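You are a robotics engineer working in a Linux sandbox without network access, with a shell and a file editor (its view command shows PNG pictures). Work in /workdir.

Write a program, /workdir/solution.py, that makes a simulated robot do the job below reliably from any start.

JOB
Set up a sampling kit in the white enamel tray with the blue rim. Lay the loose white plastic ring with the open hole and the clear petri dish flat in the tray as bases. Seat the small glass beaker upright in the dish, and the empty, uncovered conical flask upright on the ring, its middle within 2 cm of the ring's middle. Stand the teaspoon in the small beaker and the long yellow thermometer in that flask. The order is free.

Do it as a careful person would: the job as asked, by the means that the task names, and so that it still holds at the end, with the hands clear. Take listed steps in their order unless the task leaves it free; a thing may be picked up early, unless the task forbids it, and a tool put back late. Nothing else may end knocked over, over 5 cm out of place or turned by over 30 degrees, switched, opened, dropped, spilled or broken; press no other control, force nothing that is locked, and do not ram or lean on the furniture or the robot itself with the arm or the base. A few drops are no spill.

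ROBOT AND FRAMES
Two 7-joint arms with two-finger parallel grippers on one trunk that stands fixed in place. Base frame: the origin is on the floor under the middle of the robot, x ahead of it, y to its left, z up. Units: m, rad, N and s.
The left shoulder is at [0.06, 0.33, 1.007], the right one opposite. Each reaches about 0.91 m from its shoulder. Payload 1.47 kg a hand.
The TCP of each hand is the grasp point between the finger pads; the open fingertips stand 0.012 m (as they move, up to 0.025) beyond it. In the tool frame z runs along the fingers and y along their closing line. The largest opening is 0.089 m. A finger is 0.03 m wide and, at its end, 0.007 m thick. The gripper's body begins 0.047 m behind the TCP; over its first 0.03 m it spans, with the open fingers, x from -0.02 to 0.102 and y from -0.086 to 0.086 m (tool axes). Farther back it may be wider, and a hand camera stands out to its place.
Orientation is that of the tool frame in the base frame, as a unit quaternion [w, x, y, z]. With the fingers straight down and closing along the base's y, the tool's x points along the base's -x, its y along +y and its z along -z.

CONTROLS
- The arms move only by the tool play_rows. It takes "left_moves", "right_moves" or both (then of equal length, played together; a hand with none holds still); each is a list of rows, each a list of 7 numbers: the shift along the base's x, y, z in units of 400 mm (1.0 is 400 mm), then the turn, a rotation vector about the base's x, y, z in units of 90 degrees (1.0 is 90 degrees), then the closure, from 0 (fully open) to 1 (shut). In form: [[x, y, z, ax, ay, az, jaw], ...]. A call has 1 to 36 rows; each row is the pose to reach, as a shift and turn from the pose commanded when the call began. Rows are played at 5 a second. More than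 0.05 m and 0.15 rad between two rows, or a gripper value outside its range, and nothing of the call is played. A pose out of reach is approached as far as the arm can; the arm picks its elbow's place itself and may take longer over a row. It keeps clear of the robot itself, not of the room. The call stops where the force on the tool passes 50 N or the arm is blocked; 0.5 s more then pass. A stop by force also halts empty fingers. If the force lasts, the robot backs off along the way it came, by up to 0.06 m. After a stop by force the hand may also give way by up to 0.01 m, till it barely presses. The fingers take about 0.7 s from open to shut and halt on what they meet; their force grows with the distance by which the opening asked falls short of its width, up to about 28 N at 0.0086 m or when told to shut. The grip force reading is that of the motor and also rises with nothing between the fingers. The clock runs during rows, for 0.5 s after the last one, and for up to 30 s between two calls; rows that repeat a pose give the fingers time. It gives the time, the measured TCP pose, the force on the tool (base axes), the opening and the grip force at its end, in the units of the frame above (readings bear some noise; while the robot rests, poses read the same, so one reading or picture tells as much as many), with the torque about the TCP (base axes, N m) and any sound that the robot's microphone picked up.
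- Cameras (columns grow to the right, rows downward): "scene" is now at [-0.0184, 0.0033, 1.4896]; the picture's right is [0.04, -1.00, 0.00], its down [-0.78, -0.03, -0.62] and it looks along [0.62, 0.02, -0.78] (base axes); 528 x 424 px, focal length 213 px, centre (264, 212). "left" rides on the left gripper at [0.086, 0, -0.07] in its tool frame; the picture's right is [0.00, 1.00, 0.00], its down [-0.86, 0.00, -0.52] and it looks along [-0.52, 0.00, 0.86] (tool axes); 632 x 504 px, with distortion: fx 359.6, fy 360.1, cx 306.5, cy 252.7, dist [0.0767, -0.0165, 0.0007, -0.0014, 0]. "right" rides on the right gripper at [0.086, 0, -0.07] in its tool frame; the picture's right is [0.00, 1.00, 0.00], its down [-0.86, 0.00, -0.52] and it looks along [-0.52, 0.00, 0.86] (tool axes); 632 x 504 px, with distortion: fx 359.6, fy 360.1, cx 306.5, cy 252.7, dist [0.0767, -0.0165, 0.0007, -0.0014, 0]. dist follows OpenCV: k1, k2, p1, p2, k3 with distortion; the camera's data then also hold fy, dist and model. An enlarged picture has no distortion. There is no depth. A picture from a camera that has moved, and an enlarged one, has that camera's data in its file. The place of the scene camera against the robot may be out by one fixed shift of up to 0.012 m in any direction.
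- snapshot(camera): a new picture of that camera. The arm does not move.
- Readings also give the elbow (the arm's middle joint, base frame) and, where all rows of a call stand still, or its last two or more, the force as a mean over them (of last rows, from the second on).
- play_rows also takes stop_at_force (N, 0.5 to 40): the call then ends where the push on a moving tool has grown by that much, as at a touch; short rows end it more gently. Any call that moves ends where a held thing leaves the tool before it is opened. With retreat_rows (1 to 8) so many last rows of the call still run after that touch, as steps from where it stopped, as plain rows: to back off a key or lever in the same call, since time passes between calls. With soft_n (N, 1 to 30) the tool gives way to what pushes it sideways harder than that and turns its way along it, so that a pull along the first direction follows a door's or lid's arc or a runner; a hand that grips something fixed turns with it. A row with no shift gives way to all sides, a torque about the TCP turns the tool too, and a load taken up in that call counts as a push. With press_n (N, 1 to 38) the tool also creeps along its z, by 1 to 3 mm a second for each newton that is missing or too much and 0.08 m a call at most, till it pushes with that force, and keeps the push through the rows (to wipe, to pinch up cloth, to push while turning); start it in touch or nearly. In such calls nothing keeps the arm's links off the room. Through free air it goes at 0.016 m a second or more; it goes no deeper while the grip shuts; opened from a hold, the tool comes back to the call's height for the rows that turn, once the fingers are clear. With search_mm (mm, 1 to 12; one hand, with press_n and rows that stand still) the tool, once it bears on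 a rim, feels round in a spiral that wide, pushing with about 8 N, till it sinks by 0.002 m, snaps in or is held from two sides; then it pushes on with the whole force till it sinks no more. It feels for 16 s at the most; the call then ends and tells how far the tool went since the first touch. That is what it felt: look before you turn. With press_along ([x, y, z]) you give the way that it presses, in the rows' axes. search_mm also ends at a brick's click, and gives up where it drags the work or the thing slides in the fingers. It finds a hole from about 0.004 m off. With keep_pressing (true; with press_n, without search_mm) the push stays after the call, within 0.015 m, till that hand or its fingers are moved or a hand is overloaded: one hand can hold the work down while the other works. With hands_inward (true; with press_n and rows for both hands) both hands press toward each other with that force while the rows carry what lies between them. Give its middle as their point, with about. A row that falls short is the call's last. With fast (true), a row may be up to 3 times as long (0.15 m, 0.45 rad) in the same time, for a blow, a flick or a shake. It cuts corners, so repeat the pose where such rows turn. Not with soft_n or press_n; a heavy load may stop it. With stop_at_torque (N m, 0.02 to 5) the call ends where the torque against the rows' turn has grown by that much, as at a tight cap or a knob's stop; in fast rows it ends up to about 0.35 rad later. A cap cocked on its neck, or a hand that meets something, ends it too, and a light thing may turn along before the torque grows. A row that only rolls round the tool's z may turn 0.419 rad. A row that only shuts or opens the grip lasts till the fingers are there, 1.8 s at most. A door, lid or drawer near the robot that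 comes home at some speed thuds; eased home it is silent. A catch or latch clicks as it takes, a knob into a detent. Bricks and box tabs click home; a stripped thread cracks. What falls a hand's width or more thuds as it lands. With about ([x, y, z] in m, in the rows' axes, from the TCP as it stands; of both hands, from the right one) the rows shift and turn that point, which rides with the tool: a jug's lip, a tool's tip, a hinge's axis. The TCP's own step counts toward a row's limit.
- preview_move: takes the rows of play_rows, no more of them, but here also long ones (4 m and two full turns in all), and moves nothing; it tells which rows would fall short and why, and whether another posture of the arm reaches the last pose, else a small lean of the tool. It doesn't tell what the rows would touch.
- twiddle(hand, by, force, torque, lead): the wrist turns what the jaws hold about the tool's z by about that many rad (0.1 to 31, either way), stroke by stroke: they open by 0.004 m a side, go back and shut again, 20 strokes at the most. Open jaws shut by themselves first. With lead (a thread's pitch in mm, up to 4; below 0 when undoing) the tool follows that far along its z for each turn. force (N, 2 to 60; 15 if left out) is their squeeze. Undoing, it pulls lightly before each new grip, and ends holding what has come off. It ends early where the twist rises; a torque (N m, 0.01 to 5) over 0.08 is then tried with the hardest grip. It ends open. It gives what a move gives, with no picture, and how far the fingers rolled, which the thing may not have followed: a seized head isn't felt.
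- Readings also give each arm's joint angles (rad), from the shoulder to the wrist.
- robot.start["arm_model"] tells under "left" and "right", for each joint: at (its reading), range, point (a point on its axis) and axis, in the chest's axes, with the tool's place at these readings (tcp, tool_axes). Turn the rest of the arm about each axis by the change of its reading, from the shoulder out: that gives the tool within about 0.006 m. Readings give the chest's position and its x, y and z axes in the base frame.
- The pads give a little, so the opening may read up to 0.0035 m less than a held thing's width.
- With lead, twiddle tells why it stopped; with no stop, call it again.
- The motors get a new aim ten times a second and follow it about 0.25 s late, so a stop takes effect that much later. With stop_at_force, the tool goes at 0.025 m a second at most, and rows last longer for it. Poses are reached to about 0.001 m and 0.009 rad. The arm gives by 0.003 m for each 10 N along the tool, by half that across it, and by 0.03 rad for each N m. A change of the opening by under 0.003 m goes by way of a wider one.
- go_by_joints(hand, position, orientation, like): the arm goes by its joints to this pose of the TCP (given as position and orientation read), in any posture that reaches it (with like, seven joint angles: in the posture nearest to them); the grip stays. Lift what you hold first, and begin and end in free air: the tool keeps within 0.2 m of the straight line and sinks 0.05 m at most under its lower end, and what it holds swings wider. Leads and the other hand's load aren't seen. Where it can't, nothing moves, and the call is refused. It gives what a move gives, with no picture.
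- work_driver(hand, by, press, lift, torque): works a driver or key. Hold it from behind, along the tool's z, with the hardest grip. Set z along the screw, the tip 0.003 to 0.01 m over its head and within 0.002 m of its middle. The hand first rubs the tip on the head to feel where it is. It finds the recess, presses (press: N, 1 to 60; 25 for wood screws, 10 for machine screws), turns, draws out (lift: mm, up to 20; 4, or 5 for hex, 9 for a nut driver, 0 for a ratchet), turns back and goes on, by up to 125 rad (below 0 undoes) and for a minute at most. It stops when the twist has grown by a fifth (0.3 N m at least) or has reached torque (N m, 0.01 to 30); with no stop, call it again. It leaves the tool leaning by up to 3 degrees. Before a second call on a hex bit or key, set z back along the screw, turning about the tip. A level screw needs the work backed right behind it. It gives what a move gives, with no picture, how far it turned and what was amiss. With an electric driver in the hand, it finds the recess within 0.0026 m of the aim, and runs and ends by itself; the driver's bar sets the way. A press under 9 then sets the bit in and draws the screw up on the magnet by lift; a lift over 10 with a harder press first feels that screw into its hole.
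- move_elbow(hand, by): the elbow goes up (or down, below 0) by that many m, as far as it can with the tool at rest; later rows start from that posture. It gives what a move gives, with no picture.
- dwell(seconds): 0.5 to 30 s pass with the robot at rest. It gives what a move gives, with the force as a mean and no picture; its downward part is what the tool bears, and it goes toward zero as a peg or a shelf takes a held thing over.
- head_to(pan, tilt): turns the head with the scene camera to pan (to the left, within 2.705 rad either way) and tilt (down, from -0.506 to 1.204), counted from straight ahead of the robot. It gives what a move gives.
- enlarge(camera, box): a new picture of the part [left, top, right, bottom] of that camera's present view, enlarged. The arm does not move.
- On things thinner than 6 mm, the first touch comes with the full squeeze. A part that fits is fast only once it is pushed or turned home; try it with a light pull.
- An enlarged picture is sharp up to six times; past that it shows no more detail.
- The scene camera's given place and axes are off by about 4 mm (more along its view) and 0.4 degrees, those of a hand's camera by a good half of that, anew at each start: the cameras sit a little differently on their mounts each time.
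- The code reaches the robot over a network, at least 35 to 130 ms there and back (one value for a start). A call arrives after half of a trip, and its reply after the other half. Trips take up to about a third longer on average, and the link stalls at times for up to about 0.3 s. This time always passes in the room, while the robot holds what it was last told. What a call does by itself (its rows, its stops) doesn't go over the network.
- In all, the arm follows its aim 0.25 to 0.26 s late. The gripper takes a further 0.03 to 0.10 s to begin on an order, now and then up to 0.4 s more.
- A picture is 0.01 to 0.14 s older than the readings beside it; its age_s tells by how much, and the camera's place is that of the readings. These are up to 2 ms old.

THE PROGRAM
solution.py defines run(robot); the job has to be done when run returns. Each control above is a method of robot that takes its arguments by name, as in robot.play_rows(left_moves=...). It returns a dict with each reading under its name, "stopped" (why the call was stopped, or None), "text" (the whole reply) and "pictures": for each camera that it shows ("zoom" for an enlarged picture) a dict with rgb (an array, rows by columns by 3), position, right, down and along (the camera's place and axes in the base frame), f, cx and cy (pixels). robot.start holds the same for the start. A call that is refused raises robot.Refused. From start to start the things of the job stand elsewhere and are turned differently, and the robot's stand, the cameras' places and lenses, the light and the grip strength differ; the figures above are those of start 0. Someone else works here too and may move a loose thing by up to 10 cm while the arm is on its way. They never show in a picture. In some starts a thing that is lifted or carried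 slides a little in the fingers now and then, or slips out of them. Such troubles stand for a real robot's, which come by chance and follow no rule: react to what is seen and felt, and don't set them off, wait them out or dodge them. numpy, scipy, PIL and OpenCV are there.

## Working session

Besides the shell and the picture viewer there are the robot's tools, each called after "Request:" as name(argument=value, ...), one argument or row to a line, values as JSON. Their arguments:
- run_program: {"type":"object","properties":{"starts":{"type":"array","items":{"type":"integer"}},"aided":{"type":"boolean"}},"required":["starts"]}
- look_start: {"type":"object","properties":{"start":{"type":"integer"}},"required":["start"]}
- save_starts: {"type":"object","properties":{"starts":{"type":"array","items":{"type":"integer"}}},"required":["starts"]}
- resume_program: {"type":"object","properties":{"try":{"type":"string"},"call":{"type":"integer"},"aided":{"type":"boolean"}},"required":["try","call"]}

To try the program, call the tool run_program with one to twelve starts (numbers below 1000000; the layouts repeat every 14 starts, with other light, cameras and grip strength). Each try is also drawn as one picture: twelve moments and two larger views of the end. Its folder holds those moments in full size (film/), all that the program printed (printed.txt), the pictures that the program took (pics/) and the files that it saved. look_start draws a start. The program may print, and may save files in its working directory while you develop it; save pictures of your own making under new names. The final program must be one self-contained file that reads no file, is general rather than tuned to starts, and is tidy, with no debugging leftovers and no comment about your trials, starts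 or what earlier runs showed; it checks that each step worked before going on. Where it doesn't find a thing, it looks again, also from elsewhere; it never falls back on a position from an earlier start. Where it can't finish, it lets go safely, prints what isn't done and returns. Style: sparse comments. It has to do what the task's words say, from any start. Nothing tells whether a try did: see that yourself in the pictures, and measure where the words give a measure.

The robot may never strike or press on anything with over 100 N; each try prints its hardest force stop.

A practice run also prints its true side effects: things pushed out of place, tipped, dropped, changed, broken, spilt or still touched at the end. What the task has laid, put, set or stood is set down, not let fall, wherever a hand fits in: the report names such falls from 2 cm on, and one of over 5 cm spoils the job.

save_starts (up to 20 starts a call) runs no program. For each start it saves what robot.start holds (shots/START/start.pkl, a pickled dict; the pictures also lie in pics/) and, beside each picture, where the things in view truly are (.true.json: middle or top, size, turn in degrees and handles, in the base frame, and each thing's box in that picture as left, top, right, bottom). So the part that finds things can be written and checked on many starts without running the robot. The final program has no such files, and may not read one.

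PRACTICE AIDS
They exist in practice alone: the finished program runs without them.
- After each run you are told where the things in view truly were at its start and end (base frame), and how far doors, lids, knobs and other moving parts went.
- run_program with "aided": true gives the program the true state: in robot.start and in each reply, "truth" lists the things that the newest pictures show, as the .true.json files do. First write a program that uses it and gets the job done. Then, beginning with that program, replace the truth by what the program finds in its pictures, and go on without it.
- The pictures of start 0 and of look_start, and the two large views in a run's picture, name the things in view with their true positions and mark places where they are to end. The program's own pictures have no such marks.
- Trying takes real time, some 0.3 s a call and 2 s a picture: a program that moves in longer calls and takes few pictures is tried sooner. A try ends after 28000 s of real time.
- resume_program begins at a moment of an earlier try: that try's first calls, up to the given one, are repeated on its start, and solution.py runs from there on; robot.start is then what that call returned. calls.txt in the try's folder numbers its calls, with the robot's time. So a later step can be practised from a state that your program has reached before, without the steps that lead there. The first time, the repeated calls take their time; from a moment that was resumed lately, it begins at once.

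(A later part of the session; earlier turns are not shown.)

```bash
cd /workdir/dev; cat p3_see.py
```

```text
# A stroke is a run of model points with their directions, and the mark it leaves in a picture:
# a "line" or "spot" of that width, an "edge", or the "end" of a line.
Stroke = namedtuple("Stroke", "points along tint mark width faint weight")
Fit = namedtuple("Fit", "score thing")
# Derivatives are kept as whole numbers of so many steps a unit.
FINE = 10000


class View:
    """One picture, free of distortion, with its camera."""

    def __init__(self, picture, fault=(0, 0, 0, 0)):
        rgb = picture["rgb"]
        self.focal = np.array([picture["f"], picture.get("fy", picture["f"])])
        self.centre = np.array([picture["cx"], picture["cy"]])
        self.open = np.pad(np.ones(np.array(rgb.shape[:2]) - 6, np.uint8), 3)
        if "dist" in picture:
            lens = np.eye(3)
            lens[[0, 1], [0, 1]], lens[:2, 2] = self.focal, self.centre
            maps = cv2.initUndistortRectifyMap(lens, np.array(picture["dist"], float), None, lens,
                                               rgb.shape[1::-1], cv2.CV_32FC1)
            rgb = cv2.remap(rgb, *maps, cv2.INTER_CUBIC, borderMode=cv2.BORDER_REPLICATE)
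            self.open &= cv2.remap(self.open, *maps, cv2.INTER_NEAREST)
        self.rgb = rgb
        axes = np.column_stack([picture[k] for k in ("right", "down", "along")])
        self.eye = np.array(picture["position"]) + axes @ fault[:3]
        self.axes = axes @ turn(fault[3] * UP)
        self.layers = {}

    def pixels(self, points):
        x, y, depth = self.axes.T @ points.reshape(-1, 3).T - (self.eye @ self.axes)[:, None]
        depth = np.maximum(depth, 1e-3)
        pixels = np.column_stack([c + f * v / depth for c, f, v in zip(self.centre, self.focal, (x, y))])
        return pixels.reshape(*points.shape[:-1], 2), depth.reshape(points.shape[:-1])

    def hide(self, points):
        pixels, depth = self.pixels(points)
        if depth.min() > 0.005:
            hull = cv2.convexHull(pixels.astype(np.int32))
            cv2.fillConvexPoly(self.open, hull, 0)
            cv2.polylines(self.open, [hull], True, 0, 7)

    def tinted(self, tint):
        rgb = self.rgb.astype(np.float32)
        bright = rgb[rgb.sum(-1) >= np.percentile(rgb.sum(-1), 60)]
        r, g, b = np.moveaxis(rgb / np.median(bright, axis=0) + 0.12, -1, 0)
        dark, blue = -np.log((r + g + b) / 3), np.log(b / np.maximum(r, g))
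        if tint == "dark":
            return dark
        if tint == "metal":
            coloured = cv2.dilate(np.log(np.max([r, g, b], 0) / np.min([r, g, b], 0)), np.ones((3, 3)))
            return np.clip(dark, 0, 0.7) * np.clip(2 - coloured / 0.15, 0, 1)
        if tint == "red":
            return np.log(r / g) - np.maximum(np.log(g / b), 0)
        if tint == "yellow":
            return np.log(np.minimum(r, g) / b)
        return blue

    def layer(self, tint, level):
        """First and second derivatives of a tint at one of ten scales, and by how much they are shrunk."""
        shrunk = 2 ** max((level - 1) // 2, 0)
        if (tint, level) not in self.layers:
            if tint not in self.layers:
                self.layers[tint] = self.tinted(tint)
            image = cv2.resize(self.layers[tint], None, fx=1 / shrunk, fy=1 / shrunk, interpolation=cv2.INTER_AREA)
            sigma = 2 ** (level / 2) / shrunk
            if tint == "metal":
                glint = cv2.getStructuringElement(cv2.MORPH_ELLIPSE, (int(0.6 * sigma) * 2 + 3,) * 2)
                image = cv2.morphologyEx(image, cv2.MORPH_CLOSE, glint)
            image = cv2.GaussianBlur(image, (0, 0), sigma)
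            orders = ((1, 0), (0, 1), (2, 0), (1, 1), (0, 2))
            self.layers[tint, level] = np.dstack([
                cv2.Sobel(image, cv2.CV_32F, i, j, scale=FINE * sigma ** (i + j) / (8 if i + j == 1 else 4))
                for i, j in orders]).astype(np.int16)
        return self.layers[tint, level], shrunk

    def derivatives(self, tint, pixels, widths):
        """The derivatives at these pixels, each at the scale that suits its mark's width."""
        levels = np.clip(np.round(2 * np.log2(widths / 2)), 0, 9).astype(int)
        found = np.zeros((len(pixels), 5), np.float32)
        for level in np.flatnonzero(np.bincount(levels)):
            chosen, (layer, shrunk) = np.flatnonzero(levels == level), self.layer(tint, level)
            for part in np.array_split(chosen, len(chosen) // 30000 + 1):
                at = (pixels[None, part].astype(np.float32) + 0.5) / np.float32(shrunk) - 0.5
                found[part] = cv2.remap(layer, at, None, cv2.INTER_LINEAR, borderMode=cv2.BORDER_REPLICATE)[0]
        return found.T / FINE

    def evidence(self, stroke, blur=0.0):
        """Per point, how clearly its mark shows (-1 to 1), and whether it is in sight."""
        pixels, depth = self.pixels(stroke.points)
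        x, y = (np.clip(pixels[..., i], 0, self.open.shape[1 - i] - 1).astype(int) for i in (0, 1))
        seen = (self.open[y, x] > 0) & (depth > 0.03)
        ahead = (stroke.points + 1e-3 * stroke.along)[seen]
        pixels, widths = pixels[seen], (np.maximum(stroke.width, blur) * self.focal[0] / depth)[seen]
        run = (self.pixels(ahead)[0] - pixels).T
        tx, ty = run / (np.sqrt(run[0] ** 2 + run[1] ** 2) + 1e-9)
        gx, gy, gxx, gxy, gyy = self.derivatives(stroke.tint, pixels, widths)
        bend_along = gxx * tx ** 2 + 2 * gxy * tx * ty + gyy * ty ** 2
        bend_across = gxx + gyy - bend_along
        slope_along, slope_across = gx * tx + gy * ty, gy * tx - gx * ty
        if stroke.mark == "line":
            value = -bend_across - np.abs(bend_along) - 0.3 * np.abs(slope_across)
        elif stroke.mark == "spot":
            value = -2 * np.maximum(bend_across, bend_along)
        elif stroke.mark == "end":
            value = -slope_along - np.abs(slope_across)
        else:
            value = (np.hypot(slope_across, 0.7 * bend_across)
                     - np.hypot(slope_along, 0.7 * bend_along))
        clarity = np.zeros(seen.shape)
        clarity[seen] = np.maximum(value / (np.abs(value) + stroke.faint), -0.4)
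        return clarity, seen * stroke.weight


def match(views, draw, blur=0.0):
    """How well the strokes drawn for each guess agree with the views; hidden parts count less."""
    total, sight = 0.0, 0.0
    for view in views:
        shown, whole = 0.0, 0.0
        for stroke in draw(view.eye):
            value, seen = view.evidence(stroke, blur)
            total, shown = total + (value * seen).mean(-1), shown + seen.mean(-1)
            whole = whole + np.broadcast_to(stroke.weight, seen.shape).mean(-1)
        sight = sight + np.sqrt(shown * whole) + 0.2 * whole
    return 1.2 * total / (sight + 1e-9)


def match_many(views, draw, guesses, blur=0.0):
    """Matches the drawings of many guesses, a thousand at a time."""
    return np.concatenate([match(views, draw(*(part[i:i + 1000] for part in guesses)), blur)
                           for i in range(0, len(guesses[0]), 1000)])


def climb(rate, size, rounds=7):
    """The best rated guess of so many numbers, each about 1 at most, by ever tighter sampling."""
    random = np.random.default_rng(0)
    best, middle, shape, count = np.zeros(size), np.zeros(size), np.eye(size), 24 * size
    for _ in range(rounds):
        guesses = random.multivariate_normal(middle, shape, count)
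        guesses[0] = best
        rating = rate(guesses)
        elite = guesses[np.argsort(-rating)[:count // 6]]
        best, middle = elite[0], elite[:3].mean(0)
        shape = 0.75 * (elite - middle).T @ (elite - middle) / len(elite) + 0.2 * shape
    return best, rating.max()


def peaks(points, rating, count, spacing):
    """The numbers of the best rated points that keep their distance from each other."""
    chosen = []
    for i in np.argsort(-rating)[:3000]:
        if len(chosen) < count and all(np.abs(points[i] - points[k]).max() > spacing for k in chosen):
            chosen.append(i)
    return chosen


def patch(centre, half, step):
    x, y = (np.arange(c - h, c + h + 1e-9, step) for c, h in zip(centre, np.broadcast_to(half, 2)))
    return np.stack(np.meshgrid(x, y, [0.0]), -1).reshape(-1, 3)


def directions(leans, step):
    """Directions all round at so many degrees from upright, about a step of degrees apart."""
    return np.array([np.sin(t) * heading(yaw) + np.cos(t) * UP for t in np.radians(leans)
                     for yaw in np.linspace(0, 360, int(360 / step * np.sin(t)) + 1, endpoint=False)])


# Round things: circles (radius, height, mark, width, faint, weight), then the wall's profile.
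CIRCLES = {
    "ring": [(0.027, 0.0128, "edge", 0.001, 0.02, 1.3), (0.042, 0.0128, "edge", 0.001, 0.01, 0.8),
             (0.0548, 0.01, "edge", 0.001, 0.01, 0.8), (0.068, 0.0055, "edge", 0.001, 0.01, 1.0)],
    "dish": [(0.0434, 0.0135, "edge", 0.001, 0.03, 1.0), (0.0433, 0.013, "line", 0.002, 0.02, 0.4),
             (0.0433, 0.001, "edge", 0.001, 0.01, 0.4)],
    "beaker": [(0.038, 0.0955, "edge", 0.001, 0.03, 1.3), (0.0368, 0.095, "line", 0.002, 0.02, 0.3)],
    "flask": [(0.0162, 0.1425, "line", 0.002, 0.04, 0.5), (0.0165, 0.1425, "edge", 0.001, 0.04, 0.6),
              (0.0415, 0.009, "edge", 0.001, 0.01, 0.5)],
    "large beaker": [(0.067, 0.003, "edge", 0.002, 0.01, 1.0),
                     (0.071, 0.198, "edge", 0.002, 0.02, 0.5)],
}
NEAR_HALVES = {"beaker": [(0.035, 0.004, "edge", 0.001, 0.01, 0.7)]}
# These dark circles show only where the glass stands on something.
FOOTPRINTS = {"dish": [(0.0354, 0.001, "line", 0.0025, 0.04, 0.5)],
              "flask": [(0.0305, 0.001, "line", 0.0018, 0.04, 0.6)]}
WALLS = {
    "beaker": [(0.0345, 0.01), (0.035, 0.088)],
    "flask": [(0.0412, 0.02), (0.0178, 0.104), (0.0168, 0.138)],
    "large beaker": [(0.068, 0.01), (0.068, 0.19)],
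}


def draw_round(name, feet, axes, lifted, count):
    circles = CIRCLES[name] + ([] if lifted else FOOTPRINTS.get(name, []))

    def draw(eye):
        toward = eye - feet
        rise = (toward * axes).sum(-1, keepdims=True)
        toward = toward - rise * axes
        reach = np.linalg.norm(toward, axis=-1, keepdims=True) + 1e-9
        first = (toward / reach)[:, None]
        second = np.cross(axes[:, None], first)
        angles = np.linspace(0, 2 * np.pi, count, endpoint=False)[:, None]
        out = np.cos(angles) * first + np.sin(angles) * second
        along = np.cos(angles) * second - np.sin(angles) * first
        near = np.cos(angles[:, 0]) > -0.1
        strokes = [Stroke((feet + height * axes)[:, None] + radius * out, along, "dark", *looks)
                   for radius, height, *looks in circles]
        strokes += [Stroke((feet + height * axes)[:, None] + radius * out[:, near], along[:, near], "dark", *looks)
                    for radius, height, *looks in NEAR_HALVES.get(name, [])]
        wall = WALLS.get(name, [])
        for (r0, h0), (r1, h1) in zip(wall, wall[1:]):
            slope = (r1 - r0) / (h1 - h0)
            cosine = ((r0 + slope * (rise - h0)) / reach)[:, None]
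            sides = np.tile([1, -1], count // 5)[:, None]
            parts = np.repeat(np.linspace(0, 1, count // 5), 2)[:, None]
            out = np.clip(cosine, -1, 1) * first + sides * np.sqrt(np.maximum(1 - cosine ** 2, 0)) * second
            points = feet[:, None] + (h0 + parts * (h1 - h0)) * axes[:, None] + (r0 + parts * (r1 - r0)) * out
            weight = (np.abs(cosine[..., 0]) < 0.9) * min(8 * (h1 - h0), 0.7)
            strokes.append(Stroke(points, axes[:, None] + slope * out, "dark", "edge", 0.001, 0.01, weight))
        return strokes
    return draw


# Long things: runs along the axis (from, to, points, tint, mark, width, faint, weight).
RUNS = {
    "thermometer": [(0.007, 0.007, 1, "red", "spot", 0.006, 0.1, 1.0),
                    (0.28, 0.28, 1, "yellow", "spot", 0.009, 0.1, 1.0),
                    (0.11, 0.265, 16, "yellow", "line", 0.005, 0.015, 0.7),
                    (0.02, 0.09, 8, "red", "line", 0.002, 0.015, 0.4)],
    "eyewash": [(0.02, 0.035, 2, "red", "line", 0.028, 0.1, 0.6),
                (0.11, 0.16, 5, "red", "line", 0.03, 0.1, 1.0),
                (0.055, 0.085, 3, "dark", "line", 0.028, 0.2, 0.6)],
    "eyewash lever": [(0.125, 0.155, 4, "red", "line", 0.012, 0.1, 1.0)],
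}


def draw_long(feet, axes, runs):
    strokes = [Stroke(feet[:, None] + np.linspace(low, high, count)[:, None] * axes[:, None],
                      axes[:, None], *looks) for low, high, count, *looks in runs]
    return lambda eye: strokes


def draw_spoon(feet, axes, face):
    """The bowl's rim and its dark middle, then the handle that slopes back from it."""
    side = unit(np.cross(face, axes) + 1e-9)
    frames = np.stack([axes, side, np.cross(axes, side)], axis=1)
    angles = np.linspace(0.5, 2 * np.pi - 0.5, 14)
    rim = np.column_stack([0.026 + 0.026 * np.cos(angles), 0.014 * np.sin(angles), np.full(14, 0.004)])
    rim_runs = unit(np.gradient(rim, axis=0))
    handle = np.linspace((0.06, 0, 0.007), (0.13, 0, -0.0035), 14)
    slope = unit(handle[-1:] - handle[:1]) @ frames

    def draw(eye):
        facing = np.abs((unit(eye - feet) * frames[:, 2]).sum(-1, keepdims=True))
        bowl = feet + (0.038 - 0.011 * facing) * axes
        end = feet[:, None] + np.array([[0.14, 0, -0.003]]) @ frames
        return [Stroke(feet[:, None] + rim @ frames, rim_runs @ frames, "dark", "edge", 0.002, 0.04, 0.5),
                Stroke(bowl[:, None], slope, "metal", "spot", 0.012 + 0.012 * facing, 0.15, 0.5),
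                Stroke(feet[:, None] + handle @ frames, slope, "metal", "line", 0.002 + 0.005 * facing, 0.08, 1.2),
                Stroke(end, slope, "metal", "end", 0.006, 0.1, 0.3 * facing)]
    return draw


def drawing(name, feet, axes, face=UP, lifted=False, count=40):
    feet, axes = np.broadcast_arrays(feet, axes)
    if name == "spoon":
        return draw_spoon(feet, axes, face)
    if name in RUNS:
        return draw_long(feet, axes, RUNS[name])
    return draw_round(name, feet, axes, lifted, count)


def draw_tray(places, turns, tints=("blue",)):
    """The blue rim, for guesses of the tray's place and turn."""
    inner, radius = np.r_[TRAY_HALF - TRAY_CORNER, 0], TRAY_CORNER - 0.0018
    points, along = [], []
    for side in range(0, 360, 90):
        out, run = heading(side), heading(side + 90)
        for angle in side + np.array([20, 45, 70]):
            points.append(inner * (out + run) + radius * heading(angle))
            along.append(heading(angle + 90))
        for part in np.linspace(-1, 1, 12):
            points.append(inner * (out + part * run) + radius * out)
            along.append(run)
    spin = Rotation.from_rotvec(np.outer(turns, UP)).as_matrix().transpose(0, 2, 1)
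    points = places[:, None] + np.array(points) @ spin + UP * (TRAY_HEIGHT - 0.0025)
    strokes = [Stroke(points, np.array(along) @ spin, tint, "line", 0.003, 0.05, 1.0) for tint in tints]
    return lambda eye: strokes


def finger_strokes(pose, opening):
    """The outline of the fingers' ends as the hand's own camera sees it."""
    edges = np.array([[[-13.7, 0, -24], [-13.7, 0, -6]], [[-10.5, 0, -1.3], [11.5, 0, -1.3]],
                      [[16.5, 2.8, -2.5], [16.5, 5.5, -2.5]], [[16.5, 6.8, -4], [16.5, 6.8, -18]]])
    edges = edges / 1000 + [0, opening / 2, fingertip(opening)]
    edges = np.vstack([edges, edges * [1, -1, 1]]) @ pose.R.T + pose.p
    runs = edges[:, 1] - edges[:, 0]
    points = edges[:, 0] + np.linspace(0, 1, 8)[:, None, None] * runs
    return [Stroke(points.reshape(1, -1, 3), np.tile(unit(runs), (8, 1)), "dark", "edge", 0.0005, 0.5, 1)]


def camera_fault(view, strokes, doubt, roll=0.0):
    """The shift in its own axes and the roll of a camera that put known strokes where they show."""
    def rate(steps):
        faults = (fault + spread * steps)[:, None]
        moved = [stroke._replace(points=stroke.points - faults[..., :3] @ view.axes.T
                                 - faults[..., 3:] * np.cross(view.axes[:, 2], stroke.points - view.eye))
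                 for stroke in strokes]
        return match([view], lambda eye: moved, blur)

    fault = np.zeros(4)
    for shift, blur in ((doubt, 1.4 * doubt), (doubt / 3, doubt / 2), (doubt / 8, 0.0)):
        spread = np.array([shift, shift, shift, roll])
        fault = fault + spread * climb(rate, 4, 10)[0]
    return fault


def find_tray(views, heights):
    def rate(guesses, blur):
        return match_many(views, draw_tray, (guesses[:, :3], guesses[:, 3]), blur)

    places = patch((0.55, 0.15), (0.14, 0.3), 0.02)
    guesses = np.vstack([np.column_stack([places + height * UP, np.full(len(places), angle)])
                         for height, angle in product(heights, np.radians(np.arange(-90, 90, 10)))])
    fits = []
    for guess in guesses[peaks(guesses, rate(guesses, 0.03), 5, 0.04)]:
        for blur, spread in ((0.025, 0.015), (0.01, 0.005), (0.0, 0.0015)):
            spread = spread * np.array([1, 1, 1, 5])
            step, score = climb(lambda steps: rate(guess + spread * steps, blur), 4)
            guess = guess + spread * step
        fits.append((score, Pose(guess[:3], turn(guess[3] * UP))))
    return max(fits, key=lambda fit: fit[0])


def find_screen(views, tray):
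    """The low screen to the right of the work place, by its dark top edge."""
    lines = patch((tray.p[1] - 0.55, 0), (0.3, 0.3), 0.003)
    along = np.column_stack([np.cos(lines[:, 1]), np.sin(lines[:, 1]), lines[:, 2]])
    middles = tray.p * [1, 0, 1] + np.outer(lines[:, 0], [0, 1, 0]) + [0.08, 0, SCREEN_HEIGHT]
    edge = partial(draw_long, runs=[(-0.14, 0.16, 20, "dark", "line", 0.012, 0.2, 1)])
    best = np.argmax(match_many(views, edge, (middles, along)))
    return Pose(middles[best] + [0, 0.004, 0], turn(lines[best, 1] * UP))


def freedom(shifts=(), turns=()):
    """The ways in which a pose may be off, as rows of a shift and a turn."""
    return np.array([[*shift, 0, 0, 0] for shift in shifts] + [[0, 0, 0, *spin] for spin in turns])


def displaced(thing, pivot, motions):
    spin = Rotation.from_rotvec(motions[:, 3:])
    return pivot + spin.apply(thing.foot - pivot) + motions[:, :3], spin.apply(thing.axis)


def refine(name, views, thing, ways, lifted=False):
    """The best fit of a thing near a pose."""
    def rate(steps):
        return match(views, drawing(name, *displaced(thing, pivot, steps @ ways), thing.face, lifted))

    pivot = middle_of(name, thing)
    step, score = climb(rate, len(ways), 4 + len(ways))
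    feet, axes = displaced(thing, pivot, step[None] @ ways)
    return Fit(score, Thing(feet[0], axes[0], thing.face))


def search(name, views, feet, axes, ways, face=UP, lifted=False):
    """The best fit of a thing, starting from the most promising of many poses."""
    def rate(chosen, count):
        draw = partial(drawing, name, face=face, lifted=lifted, count=count)
        return match_many(views, draw, (feet[chosen], axes[chosen]), blur)

    feet, axes = np.broadcast_arrays(feet, axes)
    chosen, blur = np.arange(len(feet)), 0.003 if name in CIRCLES else 0.005
    if not len(chosen):
        return Fit(0.0, None)
    if len(chosen) > 2000 and name in CIRCLES:
        chosen = np.argsort(-rate(chosen, 12))[:1500]
    ends = np.hstack([feet, feet + BODY[name][-1][1] * axes])[chosen]
    spacing = 0.01 if len(chosen) > 100 else 0.003
    return best_of(refine(name, views, Thing(feet[i], axes[i], face), ways, lifted)
                   for i in chosen[peaks(ends, rate(chosen, 40), 4, spacing)])


def best_of(fits):
    return max(fits, key=lambda fit: fit.score, default=Fit(0.0, None))
```

```bash
cd /workdir/dev; cat p4_eyes.py; cat p9_log.py
```

```text
LEVEL = freedom(0.0015 * np.eye(3)[:2])
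# The least score that counts as having found a thing.
SURE = {"ring": 0.3, "dish": 0.27, "beaker": 0.27, "flask": 0.22, "spoon": 0.38, "thermometer": 0.32,
        "large beaker": 0.15, "eyewash": 0.25, "tray": 0.15}
# How high the two ends of a thing's axis are when it lies.
LYING = {"spoon": (0.008, 0.004), "thermometer": (0.005, 0.0055)}
# Spots that give a rod away: how far along it, their tint and their width.
SPOTS = {"spoon": [(0.027, "metal", 0.024)], "thermometer": [(0.007, "red", 0.006), (0.28, "yellow", 0.009)]}


def loose(name):
    angle = 0.003 / max(BODY[name][-1][1], 0.08)
    return freedom(0.002 * np.eye(3), angle * np.eye(3))


class Eyes:
    """Takes the pictures and finds things in them."""

    def __init__(self, link, room, arms):
        self.link, self.room, self.arms = link, room, arms
        self.faults = {"left": [], "right": [], "scene": []}
        self.head, self.fallen = None, {}

    def view(self, picture, camera):
        view = View(picture, np.mean(self.faults[camera], axis=0))
        for arm in self.arms:
            for part in arm.outline():
                view.hide(part)
        return view

    def shoot(self, arm):
        """A view from a hand; the first few set the camera right by the fingers."""
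        picture = self.link.call("snapshot", camera=arm.side)["pictures"][arm.side]
        if len(self.faults[arm.side]) < 3:
            fingers = finger_strokes(arm.pose, arm.read("opening"))
            self.faults[arm.side].append(camera_fault(View(picture), fingers, 0.003))
        return self.view(picture, arm.side)

    def zoom(self, point, half):
        centre, depth = self.head.pixels(point)
        half = self.head.focal * half * np.array([1, 0.8]) / depth
        box = [*(centre - half).tolist(), *(centre + half).tolist()]
        return self.link.call("enlarge", camera="scene", box=box)["pictures"]["zoom"]

    def overview(self, point, half=0.2):
        """The head's enlarged view round a point; the camera is set right by the tray's rim."""
        if self.head is None:
            tray = self.room.tray
            self.link.call("head_to", pan=np.radians(bearing(tray.p)), tilt=0.8)
            self.head = View(self.link.call("snapshot", camera="scene")["pictures"]["scene"])
            rim = draw_tray(tray.p[None], [np.radians(bearing(tray.R[:, 0]))], ("blue", "dark"))(None)
            self.faults["scene"].append(camera_fault(View(self.zoom(tray.p, 0.26)), rim, 0.01, 0.003))
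        return self.view(self.zoom(point, half), "scene")

    def places(self, name, near=None, reach=0.0, step=0.0035):
        """Where a thing could be: on the bench or in the tray, and not inside another thing."""
        room = self.room
        low, high = WORK_AREA
        if near is not None:
            low, high = np.maximum(low, near[:2] - reach), np.minimum(high, near[:2] + reach)
        places = room.resting(name, patch((low + high) / 2, (high - low) / 2, step))
        radius = BODY[name][0][2]
        free = room.from_screen(places) > radius - 0.005
        for other, thing in room.things.items():
            stacked = name == BASE.get(other) or other in (name, BASE.get(name))
            if other in ORDER and not (stacked or other in RODS or name in RODS):
                span = np.linalg.norm((places - thing.foot)[:, :2], axis=1)
                free &= span > max(radius, BODY[other][0][2])
        return places[free]

    def standing(self, name, views, places):
        fit = search(name, views, places, UP, LEVEL)
        return fit._replace(thing=Thing(self.room.resting(name, fit.thing.foot), UP)) if fit.thing else fit

    def lying(self, name, views, places):
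        """The best fit of a lying rod, starting from where its spots show best."""
        tip, end = LYING[name]
        length, points = BODY[name][-1][1], places + tip * UP
        axes = directions([90 - np.degrees((end - tip) / length)], 0.2 / length)
        feet = []
        for along, tint, width in SPOTS[name]:
            rating = match(views, draw_long(points, UP[None], [(0, 0, 1, tint, "spot", width, 0.1, 1)]))
            feet += [points[i] - along * axes for i in peaks(points, rating, 40 if name == "spoon" else 10, 0.01)]
        feet, axes = np.vstack(feet), np.tile(axes, (len(feet), 1))
        ends = np.stack([feet, feet + length * axes])[..., :2]
        inside = ((ends > WORK_AREA[0]) & (ends < WORK_AREA[1])).all(axis=(0, 2))
        ways = freedom(0.002 * np.eye(3)[:2], [0.004 / length * UP])
        return search(name, views, feet[inside], axes[inside], ways)

    def in_vessel(self, name, views):
        """The best fit of a rod that stands in its vessel and leans on the mouth."""
        base = BASE[name]
        vessel, (floor, radius) = self.room.things[base], BEARS[base]
        feet = patch((0, 0), radius, 0.005)
        feet = feet[np.linalg.norm(feet, axis=1) < radius] + floor * UP
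        mouth = directions([90], 0.2 / MOUTH[base]) * (MOUTH[base] - 0.004) + BODY[base][-1][1] * UP
        axes = unit(mouth - feet[:, None]).reshape(-1, 3)
        feet = vessel.foot + np.repeat(feet, len(mouth), axis=0)
        return best_of(search(name, views, feet, axes, loose(name)[[0, 1, 3, 4]], face)
                       for face in ((UP, -UP) if name == "spoon" else (UP,)))

    def in_hand(self, name, views, pose, grasped, last):
        """The best fit of a held thing, which may have slid and turned between the pads."""
        thing, (x, y, z) = in_room(grasped, pose), pose.R.T
        pivot = thing.foot + (pose.p - thing.foot) @ thing.axis * thing.axis
        slides, angles = np.arange(-0.027, 0.028, 0.003), np.radians(np.arange(-36, 37, 1.5))
        motions = np.array([[*(a * x + b * z), *(c * y)] for a, b, c in product(slides, slides, angles)])
        sideways, few = np.cross(y, thing.axis), np.radians([-4, -2, 0, 2, 4])
        nods = np.array([[0, 0, 0, *(a * y + b * sideways)] for a, b in product(few, few)])
        ways = freedom([0.001 * x, 0.001 * z, 0.0005 * y], [0.008 * y, 0.008 * sideways])
        stayed = search(name, views, *displaced(thing, pivot, nods), ways, thing.face, True)
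        moved = search(name, views, *displaced(thing, pivot, motions), ways, thing.face, True)
        jump = min(np.linalg.norm(moved.thing.foot - in_room(held, pose).foot) for held in (grasped, last))
        return moved if moved.score > stayed.score + 0.03 + 2 * jump else stayed

    def find(self, name, views, near=None, reach=0.0):
        for view in views:
            view.layers.clear()
        if name in RODS:
            return self.lying(name, views, self.places(name, near, reach + BODY[name][-1][1] / 2))
        return self.standing(name, views, self.places(name, near, reach))

    def obstacles(self, views):
        """Finds the tall things that stand in the arms' way."""
        room = self.room
        for view in views:
            view.layers.clear()
        for name in ("eyewash", "large beaker"):
            places = self.places(name, step=0.005)
            fit = self.standing(name, views, places[room.from_rim(places) > BODY[name][0][2]])
            if fit.score > SURE[name]:
                room.things[name] = fit.thing
        if "eyewash" in room.things:
            places = room.things["eyewash"].foot + 0.04 * directions([90], 10)
            room.things["eyewash lever"] = self.standing("eyewash lever", views, places).thing

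    def survey(self, views):
        """Finds the tray, and with it the bench, then everything else anew."""
        room = self.room
        score, tray = find_tray(views, room.bench + np.array([0] if room.tray else np.linspace(-0.1, 0.1, 9)))
        if score < SURE["tray"]:
            raise Trouble("the tray is not to be seen")
        room.bench = room.bench if room.tray else tray.p[2]
        room.tray = Pose(np.r_[tray.p[:2], room.bench], tray.R)
        room.screen = room.screen or find_screen(views, tray)
        before, room.things = room.things, {}
        for name in ("ring", "dish", "flask", "beaker", "spoon", "thermometer"):
            last = before.get(name)
            fit = self.find(name, views, middle_of(name, last), 0.02) if last else Fit(0.0, None)
            self.settle(name, fit if fit.score > SURE[name] else self.find(name, views), views, last)
        if not {"eyewash", "large beaker"} <= set(before):
            self.obstacles(views)
        room.things = {name: thing for name, thing in before.items() if name not in ORDER} | room.things

    def settle(self, name, fit, views, last):
        """Takes a new find for a thing, unless it shows about as well where it was last seen."""
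        sure = fit.score > SURE[name]
        if last is not None and not (sure and apart(middle_of(name, fit.thing), middle_of(name, last)) < 0.02):
            if name in RODS and lean(last.axis) < 60 and BASE[name] in self.room.things:
                stayed, allowance = self.in_vessel(name, views), 0.28
            else:
                stayed, allowance = refine(name, views, last, LEVEL / 2), 0.1
            if stayed.score > max(0.4 * SURE[name], fit.score - allowance):
                fit, sure = stayed, True
        if sure:
            self.room.things[name] = fit.thing
        return sure

    def follow(self, name, views):
        """Finds a thing again that may have been moved a little."""
        last = self.room.things[name]
        if not self.settle(name, self.find(name, views, middle_of(name, last), 0.12), views, last):
            raise Trouble(f"the {name} is out of sight")
        return self.room.things[name]

    def still_there(self, name, views):
        return refine(name, views, self.room.things[name], LEVEL / 2).score > 0.4 * SURE[name]


import pickle, traceback, time, sys
NAMES={'ring':'bath ring','dish':'petri dish','beaker':'small beaker','flask':'conical flask','spoon':'teaspoon','thermometer':'lab thermometer','large beaker':'large beaker'}
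np.set_printoptions(precision=4,suppress=True,linewidth=200)
TRUTH={}; COUNT=[0]; LOG=open('log.txt','w'); ROOM=[None]
def log(*a): print(*a,file=LOG,flush=True)
def _tag():
    f=sys._getframe(2); words=[]; extra={}
    while f:
        n=f.f_code.co_name; me=f.f_locals.get('self')
        if isinstance(me,Transfer) and not words:
            words=[n,me.name]+(['%.3f'%f.f_locals['height']] if n=='align' else [])
            if n=='reach': words[0]=['ready','at','again'][sorted(_lines).index(f.f_lineno)]
            extra=dict(held=me.held and tuple(me.held),arm=me.arm.side)
        if isinstance(me,Job) and n=='survey': words=['survey',str(me.surveys)]
        f=f.f_back
    return ' '.join(words),extra
import dis
_lines={i.positions.lineno for i in dis.get_instructions(Transfer.reach) if i.argval=='shoot'}
_call=Link.call
def _logged(self,name,**kw):
    COUNT[0]+=1
    r=_call(self,name,**kw)
    changed=[]
    for t in r.get('truth') or []:
        o=TRUTH.get(t['name'])
        if o and t['name'] in NAMES.values() and 'foot_top_z' in t and (np.abs(np.array(o.get('centre') or o.get('top'))-(t.get('centre') or t.get('top'))).max()>0.0015 or abs(o['tilt']-t['tilt'])>1): changed.append(f"{t['name'].split()[-1]} {t.get('centre') or t.get('top')} y{t['yaw']:.0f} t{t['tilt']} z{t['foot_top_z'][0]}")
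        TRUTH[t['name']]=t
    h='left' if 'left_moves' in kw or 'left' in (kw.get('camera'),kw.get('hand')) else 'right'
    g=self.reading
    if name in('snapshot','enlarge'):
        pic=list(r['pictures'].values())[0]; tag,extra=_tag()
        pic=dict(pic); pic['rgb']=cv2.imencode('.png',pic['rgb'])[1]
        room=ROOM[0]; extra['things']={k:tuple(v) for k,v in room.things.items()}; extra['room']=(room.bench,room.tray and tuple(room.tray),room.screen and tuple(room.screen))
        pickle.dump(dict(pic=pic,side=kw['camera'],tag=tag,truth=dict(TRUTH),fresh=[t['name'] for t in r.get('truth') or []],read={k:v for k,v in g.items() if k not in('pictures','arm_model','truth')},**extra),open(f'{COUNT[0]:03d}.pkl','wb'))
        log(COUNT[0],'%.1f'%g['time_s'],name,kw['camera'],tag,'|',changed or '')
    else:
        n=len(kw.get(h+'_moves',[]))
        extra=[l for l in r['text'].split('\n') if not l.startswith(('left_','right_','time_s','chest','head pan','left joints','right joints','stopped in'))]
        log(COUNT[0],'%.1f'%g['time_s'],name.replace('play_rows',''),h[0],n,'sf' if 'stop_at_force' in kw else '',g[h+'_position'],'F',g[h+'_force'],'open',g[h+'_opening'],'STOP '+r['stopped'].replace('the force on the tool changed by as much as was asked','touch').split('; the commanded')[0].replace('stopped in ','') if r['stopped'] else '',extra or '',changed or '')
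    return r
Link.call=_logged
def _err(name,thing):
    t=TRUTH.get(NAMES.get(name))
    if thing is None or not t or 'centre' not in t: return ''
    return 'err %s'%np.round((middle_of(name,thing)-t['centre'])*1000).astype(int).tolist()
def _wrap(cls,method,show):
    old=getattr(cls,method)
    def new(self,*a,**k):
        t0=time.process_time(); out=old(self,*a,**k); log('   ',method,show(self,out,*a),'%.1fs'%(time.process_time()-t0)); return out
    setattr(cls,method,new)
_fit=lambda self,fit,name,*a:f"{name} {fit.score:.2f} {middle_of(name,fit.thing).round(3) if fit.thing else ''} lean {lean(fit.thing.axis) if fit.thing else 0:.0f} {_err(name,fit.thing)}"
_wrap(Eyes,'find',_fit); _wrap(Eyes,'in_vessel',_fit); _wrap(Eyes,'in_hand',_fit)
_wrap(Eyes,'settle',lambda self,out,name,fit,views,last:f"{name} {out} stayed {refine(name,views,last,LEVEL/2).score if last else 0:.2f} {_err(name,self.room.things.get(name))}")
_wrap(Eyes,'still_there',lambda self,out,name,views:f"{name} {out} stayed {refine(name,views,self.room.things[name],LEVEL/2).score:.2f} {_err(name,self.room.things[name])}")
_wrap(Transfer,'lower',lambda self,out,yaw:f"{self.name} {out} yaw {yaw} above {(in_room(self.held,self.arm.pose).foot-self.seat)[2]:.4f}")
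_wrap(Transfer,'plan',lambda self,out:f"{self.name} "+(f"{out[0].side} yaw {bearing(out[1].pose.R[:,0]):.0f} tilt {180-lean(out[1].pose.R[:,2]):.0f} n {len(out[2])}" if out else 'NONE'))
_ti=Trouble.__init__
def _trouble(self,*a): _ti(self,*a); log('TROUBLE',*a)
Trouble.__init__=_trouble
_ri=Room.__init__
def _room(self): _ri(self); ROOM[0]=self
Room.__init__=_room
_run=run
def run(robot):
    for t in robot.start.get('truth') or []: TRUTH[t['name']]=t
    t0=time.process_time()
    try: _run(robot)
    except Exception as e:
        log(traceback.format_exc()); print('EXC',repr(e))
    print('calls',COUNT[0],'cpu %.0f'%(time.process_time()-t0))
```

```bash
cd /workdir/dev; cat p5_job.py
```

```text
# Where in the tray the two bases are wanted.
SPOT = {"dish": (-0.035, 0.11), "ring": (-0.035, -0.08)}
# The opening of the fingers before a grip, and the least and most that a true hold reads.
GRIP = {
    "dish": (0.026, 0.002, 0.012),
    "ring": (0.064, 0.036, 0.054),
    "beaker": (WIDE, 0.06, 0.08),
    "flask": (0.07, 0.026, 0.042),
    "spoon": (0.03, -0.002, 0.014),
    "thermometer": (0.03, 0.004, 0.013),
}
# The heights over its seat at which a thing is looked at on its way down.
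STATIONS = {"dish": (0.055, 0.018), "beaker": (0.075, 0.018), "spoon": (0.121, 0.06, 0.018),
            "ring": (0.055, 0.018), "flask": (0.075, 0.018), "thermometer": (0.17, 0.11, 0.018)}
# How far off its seat a thing may be let down.
SLACK = {"beaker": 0.008, "flask": 0.004, "dish": 0.0025, "ring": 0.004, None: 0.008}
# Points of the bench that each hand looks at, with its direction and tilt.
SIGHTS = {"left": (((0.55, 0.24), 0, 50), ((0.58, -0.04), -50, 56)),
          "right": (((0.55, -0.14), 0, 48), ((0.58, 0.12), 45, 58))}

Hold = namedtuple("Hold", "pose cost low")


def holds(name, thing, ground):
    """Ways to take hold of a thing; a low one has the fingertips on the ground."""
    def low(point, R, cost):
        sunk = fingertip(GRIP[name][0]) * -R[2, 2] + 0.015 * abs(R[2, 0])
        tips = np.r_[point[:2], ground + sunk]
        return Hold(Pose(tips - 0.015 * R[:, 2] * [1, 1, 0], R), cost, True)

    yaws = range(-180, 180, 15)
    if name in RODS:
        best, choices = (0.115, (0, 0.005, 0.01)) if name == "spoon" else (0.205, (0, 0.02, 0.04, 0.06, -0.02, -0.035))
        for off, tilt in product(choices, (0, -15, 15, -30)):
            yield low(thing.foot + (best + off) * thing.axis, attitude(bearing(thing.axis), tilt),
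                      abs(tilt) / 15 + abs(off) / 0.03)
    elif name in SPOT:
        radius = 0.0425 if name == "dish" else 0.046
        for yaw, side, tilt in product(yaws, (1, -1), (0, 8)):
            R = attitude(yaw, tilt)
            yield low(thing.foot + side * radius * R[:, 1], R, tilt / 4)
    else:
        height, best = (0.076, 15) if name == "beaker" else (0.122, 30)
        for yaw, tilt in product(yaws, range(0, best + 40, 15)):
            yield Hold(Pose(thing.foot + height * UP, attitude(yaw, tilt)), abs(tilt - best) / 40, False)


class Transfer:
    """Brings one thing onto or into its base, or to a place that is given."""

    def __init__(self, eyes, name, place=None):
        self.eyes, self.room, self.name, self.place = eyes, eyes.room, name, place
        self.base = BASE[name] if place is None else None
        self.stations, self.lift = STATIONS[name], (0.08 if name in MOUTH else 0.055) * UP
        self.opening, _, self.width = GRIP[name]
        self.arm, self.origin, self.grasped, self.held = None, None, None, None
        self.trail, self.aside = [], np.zeros(3)

    @property
    def seat(self):
        if self.base is None:
            return self.place
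        return self.room.things[self.base].foot + BEARS[self.base][0] * UP + self.aside

    def placing(self, held, yaw, height=0.0):
        """The tool's pose, facing yaw, that has a held thing so high over its seat."""
        slant, back = {"beaker": (12, 0.008), "flask": (4, 0.005)}.get(self.base, (0, 0))
        axis = turn(np.radians(slant) * heading(yaw + 90)) @ UP
        goal = Thing(self.seat - back * heading(yaw) + height * axis, axis)
        return holding(held, attitude(yaw, np.degrees(np.arctan2(held.axis[0], -held.axis[2]))), goal)

    def plan_drop(self, arm, held, state):
        """A way to the seat: the poses that lead over it, and the hand's direction there."""
        name = self.name
        skip = (name, "bench") if name in SPOT else (name,)
        load = np.vstack([body_points(name, held) @ turn([0, slip, 0]) for slip in (-0.15, 0, 0.15)])
        if name in MOUTH:
            load = np.vstack([load, load - 0.024 * held.axis])
        options = []
        for yaw in range(-180, 180, 15):
            over, pose = self.placing(held, yaw, self.stations[0]), self.placing(held, yaw)
            if arm.within_reach(pose) and arm.within_reach(over):
                gap = arm.hand_gap([pose, backed(pose, 0.03), over], Leg(pose, self.opening, skip))
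                spin = np.linalg.norm(turn_between(state[0].R, pose.R))
                in_the_way = (heading(yaw) @ heading(bearing(self.seat))) ** 2 * (2 if name in RODS else 1)
                if gap > 0.002:
                    options.append((arm.strain(pose) + spin / 4 + 0.01 / gap + in_the_way, yaw, over, pose))
        for _, yaw, over, pose in sorted(options, key=lambda option: option[0])[:6]:
            then = [Leg(pose, self.width, skip, None, 0.002),
                    Leg(backed(pose, 0.08), self.opening, skip, None, 0.002)]
            poses, _ = arm.route(over, state, then, opening=self.width, skip=(name,), load=load, margin=0.006)
            if poses:
                return poses, yaw
        return None

    def plan(self):
        """The arm and the hold that bring the thing to its seat, and the way to that hold."""
        name, thing = self.name, self.room.things[self.name]
        ground = self.room.ground(middle_of(name, thing))
        options = []
        for hold, arm in product(holds(name, thing, ground), self.eyes.arms):
            if not arm.within_reach(hold.pose):
                continue
            held, facing = in_tool(thing, hold.pose), bearing(self.seat - arm.shoulder)
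            ends = [self.placing(held, facing + off) for off in (0, 90, -90)]
            ends = [pose for pose in ends if arm.within_reach(pose)]
            leg = Leg(hold.pose, self.opening, (name, "bench") if hold.low else (name,), None, 0.002)
            gap = arm.hand_gap([backed(hold.pose, d) for d in (0, 0.02, 0.05)], leg) if ends else 0
            if gap > leg.margin:
                cost = hold.cost + arm.strain(hold.pose) + min(map(arm.strain, ends)) + 0.012 / gap
                options.append((cost + 0.5 * (self.arm is arm.other), arm, hold, held, leg))
        for _, arm, hold, held, leg in sorted(options, key=lambda option: option[0])[:30]:
            then = [leg, leg._replace(to=shifted(hold.pose, self.lift), opening=self.width)]
            poses, state = arm.route(backed(hold.pose, 0.09), then=then, opening=self.opening)
            if poses and self.plan_drop(arm, held, state):
                return arm, hold, poses
        return None

    def reach(self):
        """Brings a hand's fingers round the thing where it is now seen to be."""
        name, eyes = self.name, self.eyes
        for _ in range(6):
            plan = self.plan()
            if plan is None and self.arm:
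                self.arm.park()
                plan = self.plan()
            if plan is None:
                return None
            arm, hold, poses = plan
            arm.other.park()
            self.arm, arm.jaw = arm, 1 - self.opening / WIDE
            arm.move(poses)
            before = self.room.things[name]
            now = eyes.follow(name, [eyes.shoot(arm)])
            if apart(now.foot, before.foot) > 0.008 or now.axis @ before.axis < 0.998:
                continue
            spin = swing(before.axis, now.axis)
            pose = Pose(now.foot + spin @ (hold.pose.p - before.foot), spin @ hold.pose.R)
            arm.move([backed(pose, 0.075)])
            blocked = arm.feel((0.069 if hold.low else 0.075) * pose.R[:, 2], 0.005)
            if not blocked and eyes.still_there(name, [eyes.shoot(arm)]):
                return hold
            arm.move([backed(pose, 0.12)], 0.015)
            eyes.follow(name, [eyes.shoot(arm)])
        raise Trouble(f"the {name} does not stay put")

    def take(self, hold):
        name, arm, (opening, least, most) = self.name, self.arm, GRIP[self.name]
        if hold.low:
            if not arm.feel(-0.014 * UP, 0.001):
                raise Trouble(f"no ground is felt at the {name}")
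            if name in SPOT:
                spare = 0.002 + fingertip((least + most) / 2) - fingertip(opening)
                arm.move([shifted(arm.aim, spare * UP)])
        self.origin = self.room.things[name]
        self.grasped = self.held = in_tool(self.origin, arm.pose)
        self.width = arm.grip(0.0)
        if not least < self.width < most:
            raise Trouble(f"the {name} was missed")
        self.trail = [shifted(arm.aim, self.lift)]
        arm.move(self.trail, 0.015)
        self.check_grip()
        if name == "spoon" and self.width < 0.002:
            # Rolled onto its edge, the handle is too thin to be felt.
            self.grasped = self.held = self.held._replace(face=np.array([0.0, 1.0, 0.0]))
            if self.eyes.find(name, [self.eyes.shoot(arm)], middle_of(name, self.origin)).score > SURE[name]:
                raise Slipped("the spoon was left behind")

    def check_grip(self):
        if self.arm.read("opening") < GRIP[self.name][1] / 2:
            raise Slipped(f"the {self.name} has slipped out")

    def look(self, views):
        """Measures how the thing now sits in the fingers."""
        name, arm = self.name, self.arm
        self.check_grip()
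        fit = self.eyes.in_hand(name, views, arm.pose, self.grasped, self.held)
        if fit.score < 0.4 * SURE[name]:
            raise Trouble(f"the {name} is not to be seen in the hand")
        self.room.things[name], self.held = fit.thing, in_tool(fit.thing, arm.pose)

    def in_mouth(self):
        vessel, rod = self.room.things[self.base], self.room.things[self.name]
        mouth = vessel.foot + BODY[self.base][-1][1] * UP
        along = (mouth - rod.foot)[2] / rod.axis[2]
        return along < 0 or apart(rod.foot + along * rod.axis, mouth) < MOUTH[self.base]

    def align(self, yaw, height):
        """Brings the thing over its seat by sight, and tells whether a small move did it."""
        name, arm, eyes = self.name, self.arm, self.eyes
        for _ in range(3):
            views = [eyes.shoot(arm), eyes.overview(self.seat + (height + BODY[name][-1][1]) / 2 * UP)]
            self.look(views[1:] if name == "spoon" else views)
            if self.base:
                eyes.follow(self.base, views)
            pose = self.placing(self.held, yaw, height)
            miss = apart(self.room.things[name].foot, in_room(self.held, pose).foot)
            if miss > 0.03 or (self.base in MOUTH and not self.in_mouth()):
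                return False
            arm.move([pose], 0.008, 0.03)
            if miss < SLACK[self.base]:
                return True
        return miss < 2 * SLACK[self.base]

    def lower(self, yaw):
        """Lowers the thing station by station, and tells whether it has come to bear on its seat."""
        arm, last = self.arm, self.stations[-1]
        for height, lower in zip(self.stations, self.stations[1:]):
            if not self.align(yaw, height):
                return False
            if arm.feel(self.placing(self.held, yaw, lower).p - arm.aim.p, 0.004, 2.0):
                return False
        if not self.align(yaw, last):
            return False
        way = self.placing(self.held, yaw).p - arm.aim.p
        touched = arm.feel(way + 0.03 * unit(way), 0.001, 2.0)
        above = (in_room(self.held, arm.pose).foot - self.seat)[2]
        return touched and above < (0.012 if self.name in RODS else 0.006)

    def put(self):
        name, arm, eyes = self.name, self.arm, self.eyes
        for aside in (0, 0, *(0.004 * heading(45 + 90 * k) for k in (0, 2, 1, 3))):
            self.aside = aside
            drop = self.plan_drop(arm, self.held, (arm.pose, arm.joints))
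            if drop is None:
                raise Trouble(f"there is no way on with the {name}")
            poses, yaw = drop
            arm.move(poses, 0.03, 0.1)
            self.trail += poses
            if self.lower(yaw):
                break
            thing = in_room(self.held, arm.pose)
            rise = self.seat[2] + self.stations[0] + 0.01 - thing.foot[2]
            self.trail.append(shifted(arm.aim, max(rise, 0.005) / thing.axis[2] * thing.axis))
            arm.move(self.trail[-1:], 0.008)
        else:
            raise Trouble(f"the {name} does not go onto its seat")
        self.room.things[name], self.trail = in_room(self.held, arm.pose), []
        arm.grip(self.opening)
        arm.move([backed(arm.aim, 0.09)], 0.012)
        eyes.follow(name, [eyes.shoot(arm), eyes.overview(middle_of(name, self.room.things[name]))])

    def put_back(self):
        """Sets the thing down where it was taken from, by the way that it came."""
        arm = self.arm
        over = holding(self.held, self.trail[0].R, self.origin._replace(foot=self.origin.foot + self.lift))
        arm.move(self.trail[:0:-1] + [over], 0.015, 0.07)
        arm.feel(-1.4 * self.lift, 0.002, 2.0)
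        self.room.things[self.name] = in_room(self.held, arm.pose)

    def withdraw(self):
        arm = self.arm
        arm.grip(self.opening)
        arm.move([shifted(arm.aim, 0.08 * unit(UP - arm.aim.R[:, 2]))], 0.012)

    def carry(self, hold):
        try:
            self.take(hold)
            self.put()
        except Trouble as trouble:
            if self.trail and not isinstance(trouble, Slipped):
                self.put_back()
            raise

    def run(self):
        """Tells whether any arm could bring the thing there."""
        try:
            hold = self.reach()
            if hold:
                self.carry(hold)
        except Trouble as trouble:
            if isinstance(trouble, Slipped):
                self.eyes.fallen[self.name] = middle_of(self.name, in_room(self.held, self.arm.pose))
            if self.arm:
                self.withdraw()
            raise
        if self.arm:
            self.arm.park()
        return hold is not None


class Job:
    def __init__(self, link):
        self.room = Room()
        left, right = self.arms = [Arm(link, side, self.room) for side in ("left", "right")]
        left.other, right.other = right, left
        self.eyes = Eyes(link, self.room, self.arms)
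        self.surveys, self.spots, self.tries = 0, {}, dict.fromkeys(ORDER, 0)

    def unfold(self):
        for arm in self.arms:
            aside = Pose(arm.shoulder + [0.3, -0.03 * arm.outward, 0.245], attitude(-150 * arm.outward))
            arm.move([aside, arm.home])

    def survey(self):
        """Looks the bench over with both hands, each time from other places."""
        room, views = self.room, []
        swerve = (0, 1, -1, 0.5, -0.5)[self.surveys % 5]
        self.surveys += 1
        for arm in self.arms:
            arm.park()
        for arm in self.arms:
            arm.jaw = 0.0
            for (x, y), yaw, tilt in SIGHTS[arm.side]:
                point = np.array([x - 0.03 * abs(swerve), y + 0.04 * swerve, room.bench])
                poses, _ = arm.route(looking_at(point, yaw + 15 * swerve, tilt, 0.52))
                if poses:
                    arm.move(poses)
                    views.append(self.eyes.shoot(arm))
            arm.park()
        if room.tray:
            views.append(self.eyes.overview(room.tray.p + 0.08 * UP, 0.28))
            views += [self.eyes.overview(room.things[name].foot + 0.08 * UP, 0.125)
                      for name in MOUTH if self.done(name)]
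        self.eyes.survey(views)

    def done(self, name):
        room = self.room
        thing = room.things.get(name)
        if thing is None:
            return False
        if name in SPOT:
            return lean(thing.axis) < 4 and room.from_rim(thing.foot) < -BODY[name][0][2] - 0.02
        if not self.done(BASE[name]):
            return False
        offset = apart(thing.foot, room.things[BASE[name]].foot)
        if name in RODS:
            return lean(thing.axis) < 50 and offset < 0.045
        return lean(thing.axis) < 4 and offset < 0.012

    def set_right(self, name):
        """Whether a thing is done; a bare base that lies far off its spot gets another try."""
        if not self.done(name):
            return False
        if name not in SPOT or self.tries[name] > 3 or any(self.done(top) for top in MOUTH if BASE[top] == name):
            return True
        return name in self.spots and apart(self.room.things[name].foot, self.spots[name]) < 0.03

    def free_spot(self, name, wish, in_tray):
        """The place near a wished one where a thing has room to stand."""
        room = self.room
        places = room.resting(None, patch(wish[:2], 0.2, 0.005))
        free = room.gap(places + 0.008 * UP, (name, "bench")) - BODY[name][0][2]
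        allowed = (free > 0.003) & (places[:, 0] > WORK_AREA[0][0] + 0.08)
        if in_tray:
            allowed &= room.from_rim(places) < 0
        cost = np.linalg.norm((places - wish)[:, :2], axis=1) + 4 * np.maximum(0.02 - free, 0)
        return places[np.argmin(cost + 9 * ~allowed)]

    def step(self, name):
        """Brings a thing to its place, or else to where both arms reach."""
        tray = self.room.tray
        self.tries[name] += 1
        if name in SPOT:
            self.spots[name] = self.free_spot(name, tray.p + tray.R @ np.r_[SPOT[name], 0], True)
        if Transfer(self.eyes, name, self.spots.get(name)).run():
            return
        place = self.free_spot(name, np.array([0.5, 0.0, self.room.bench]), False)
        if name in RODS or not Transfer(self.eyes, name, place).run():
            self.tries[name] += 2
            raise Trouble(f"no arm can bring the {name} to its place")

    def next_step(self):
        """The first thing that can be placed now; one that keeps failing waits for the others."""
        ready = [name for name in ORDER if name in self.room.things and not self.set_right(name)
                 and (name in SPOT or self.set_right(BASE[name])) and self.tries[name] < 10]
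        return min(ready, key=lambda name: self.tries[name] // 5, default=None)

    def work(self):
        self.unfold()
        for _ in range(12):
            try:
                self.survey()
                if all(map(self.done, ORDER)):
                    return
                if not self.next_step() and all(name in self.room.things for name in ORDER):
                    break
                for _ in range(10):
                    if self.next_step():
                        self.step(self.next_step())
            except Trouble as trouble:
                print("Looking again:", trouble)
        print("Not done:", ", ".join(name for name in ORDER if not self.done(name)))


def run(robot):
    Job(Link(robot)).work()
```

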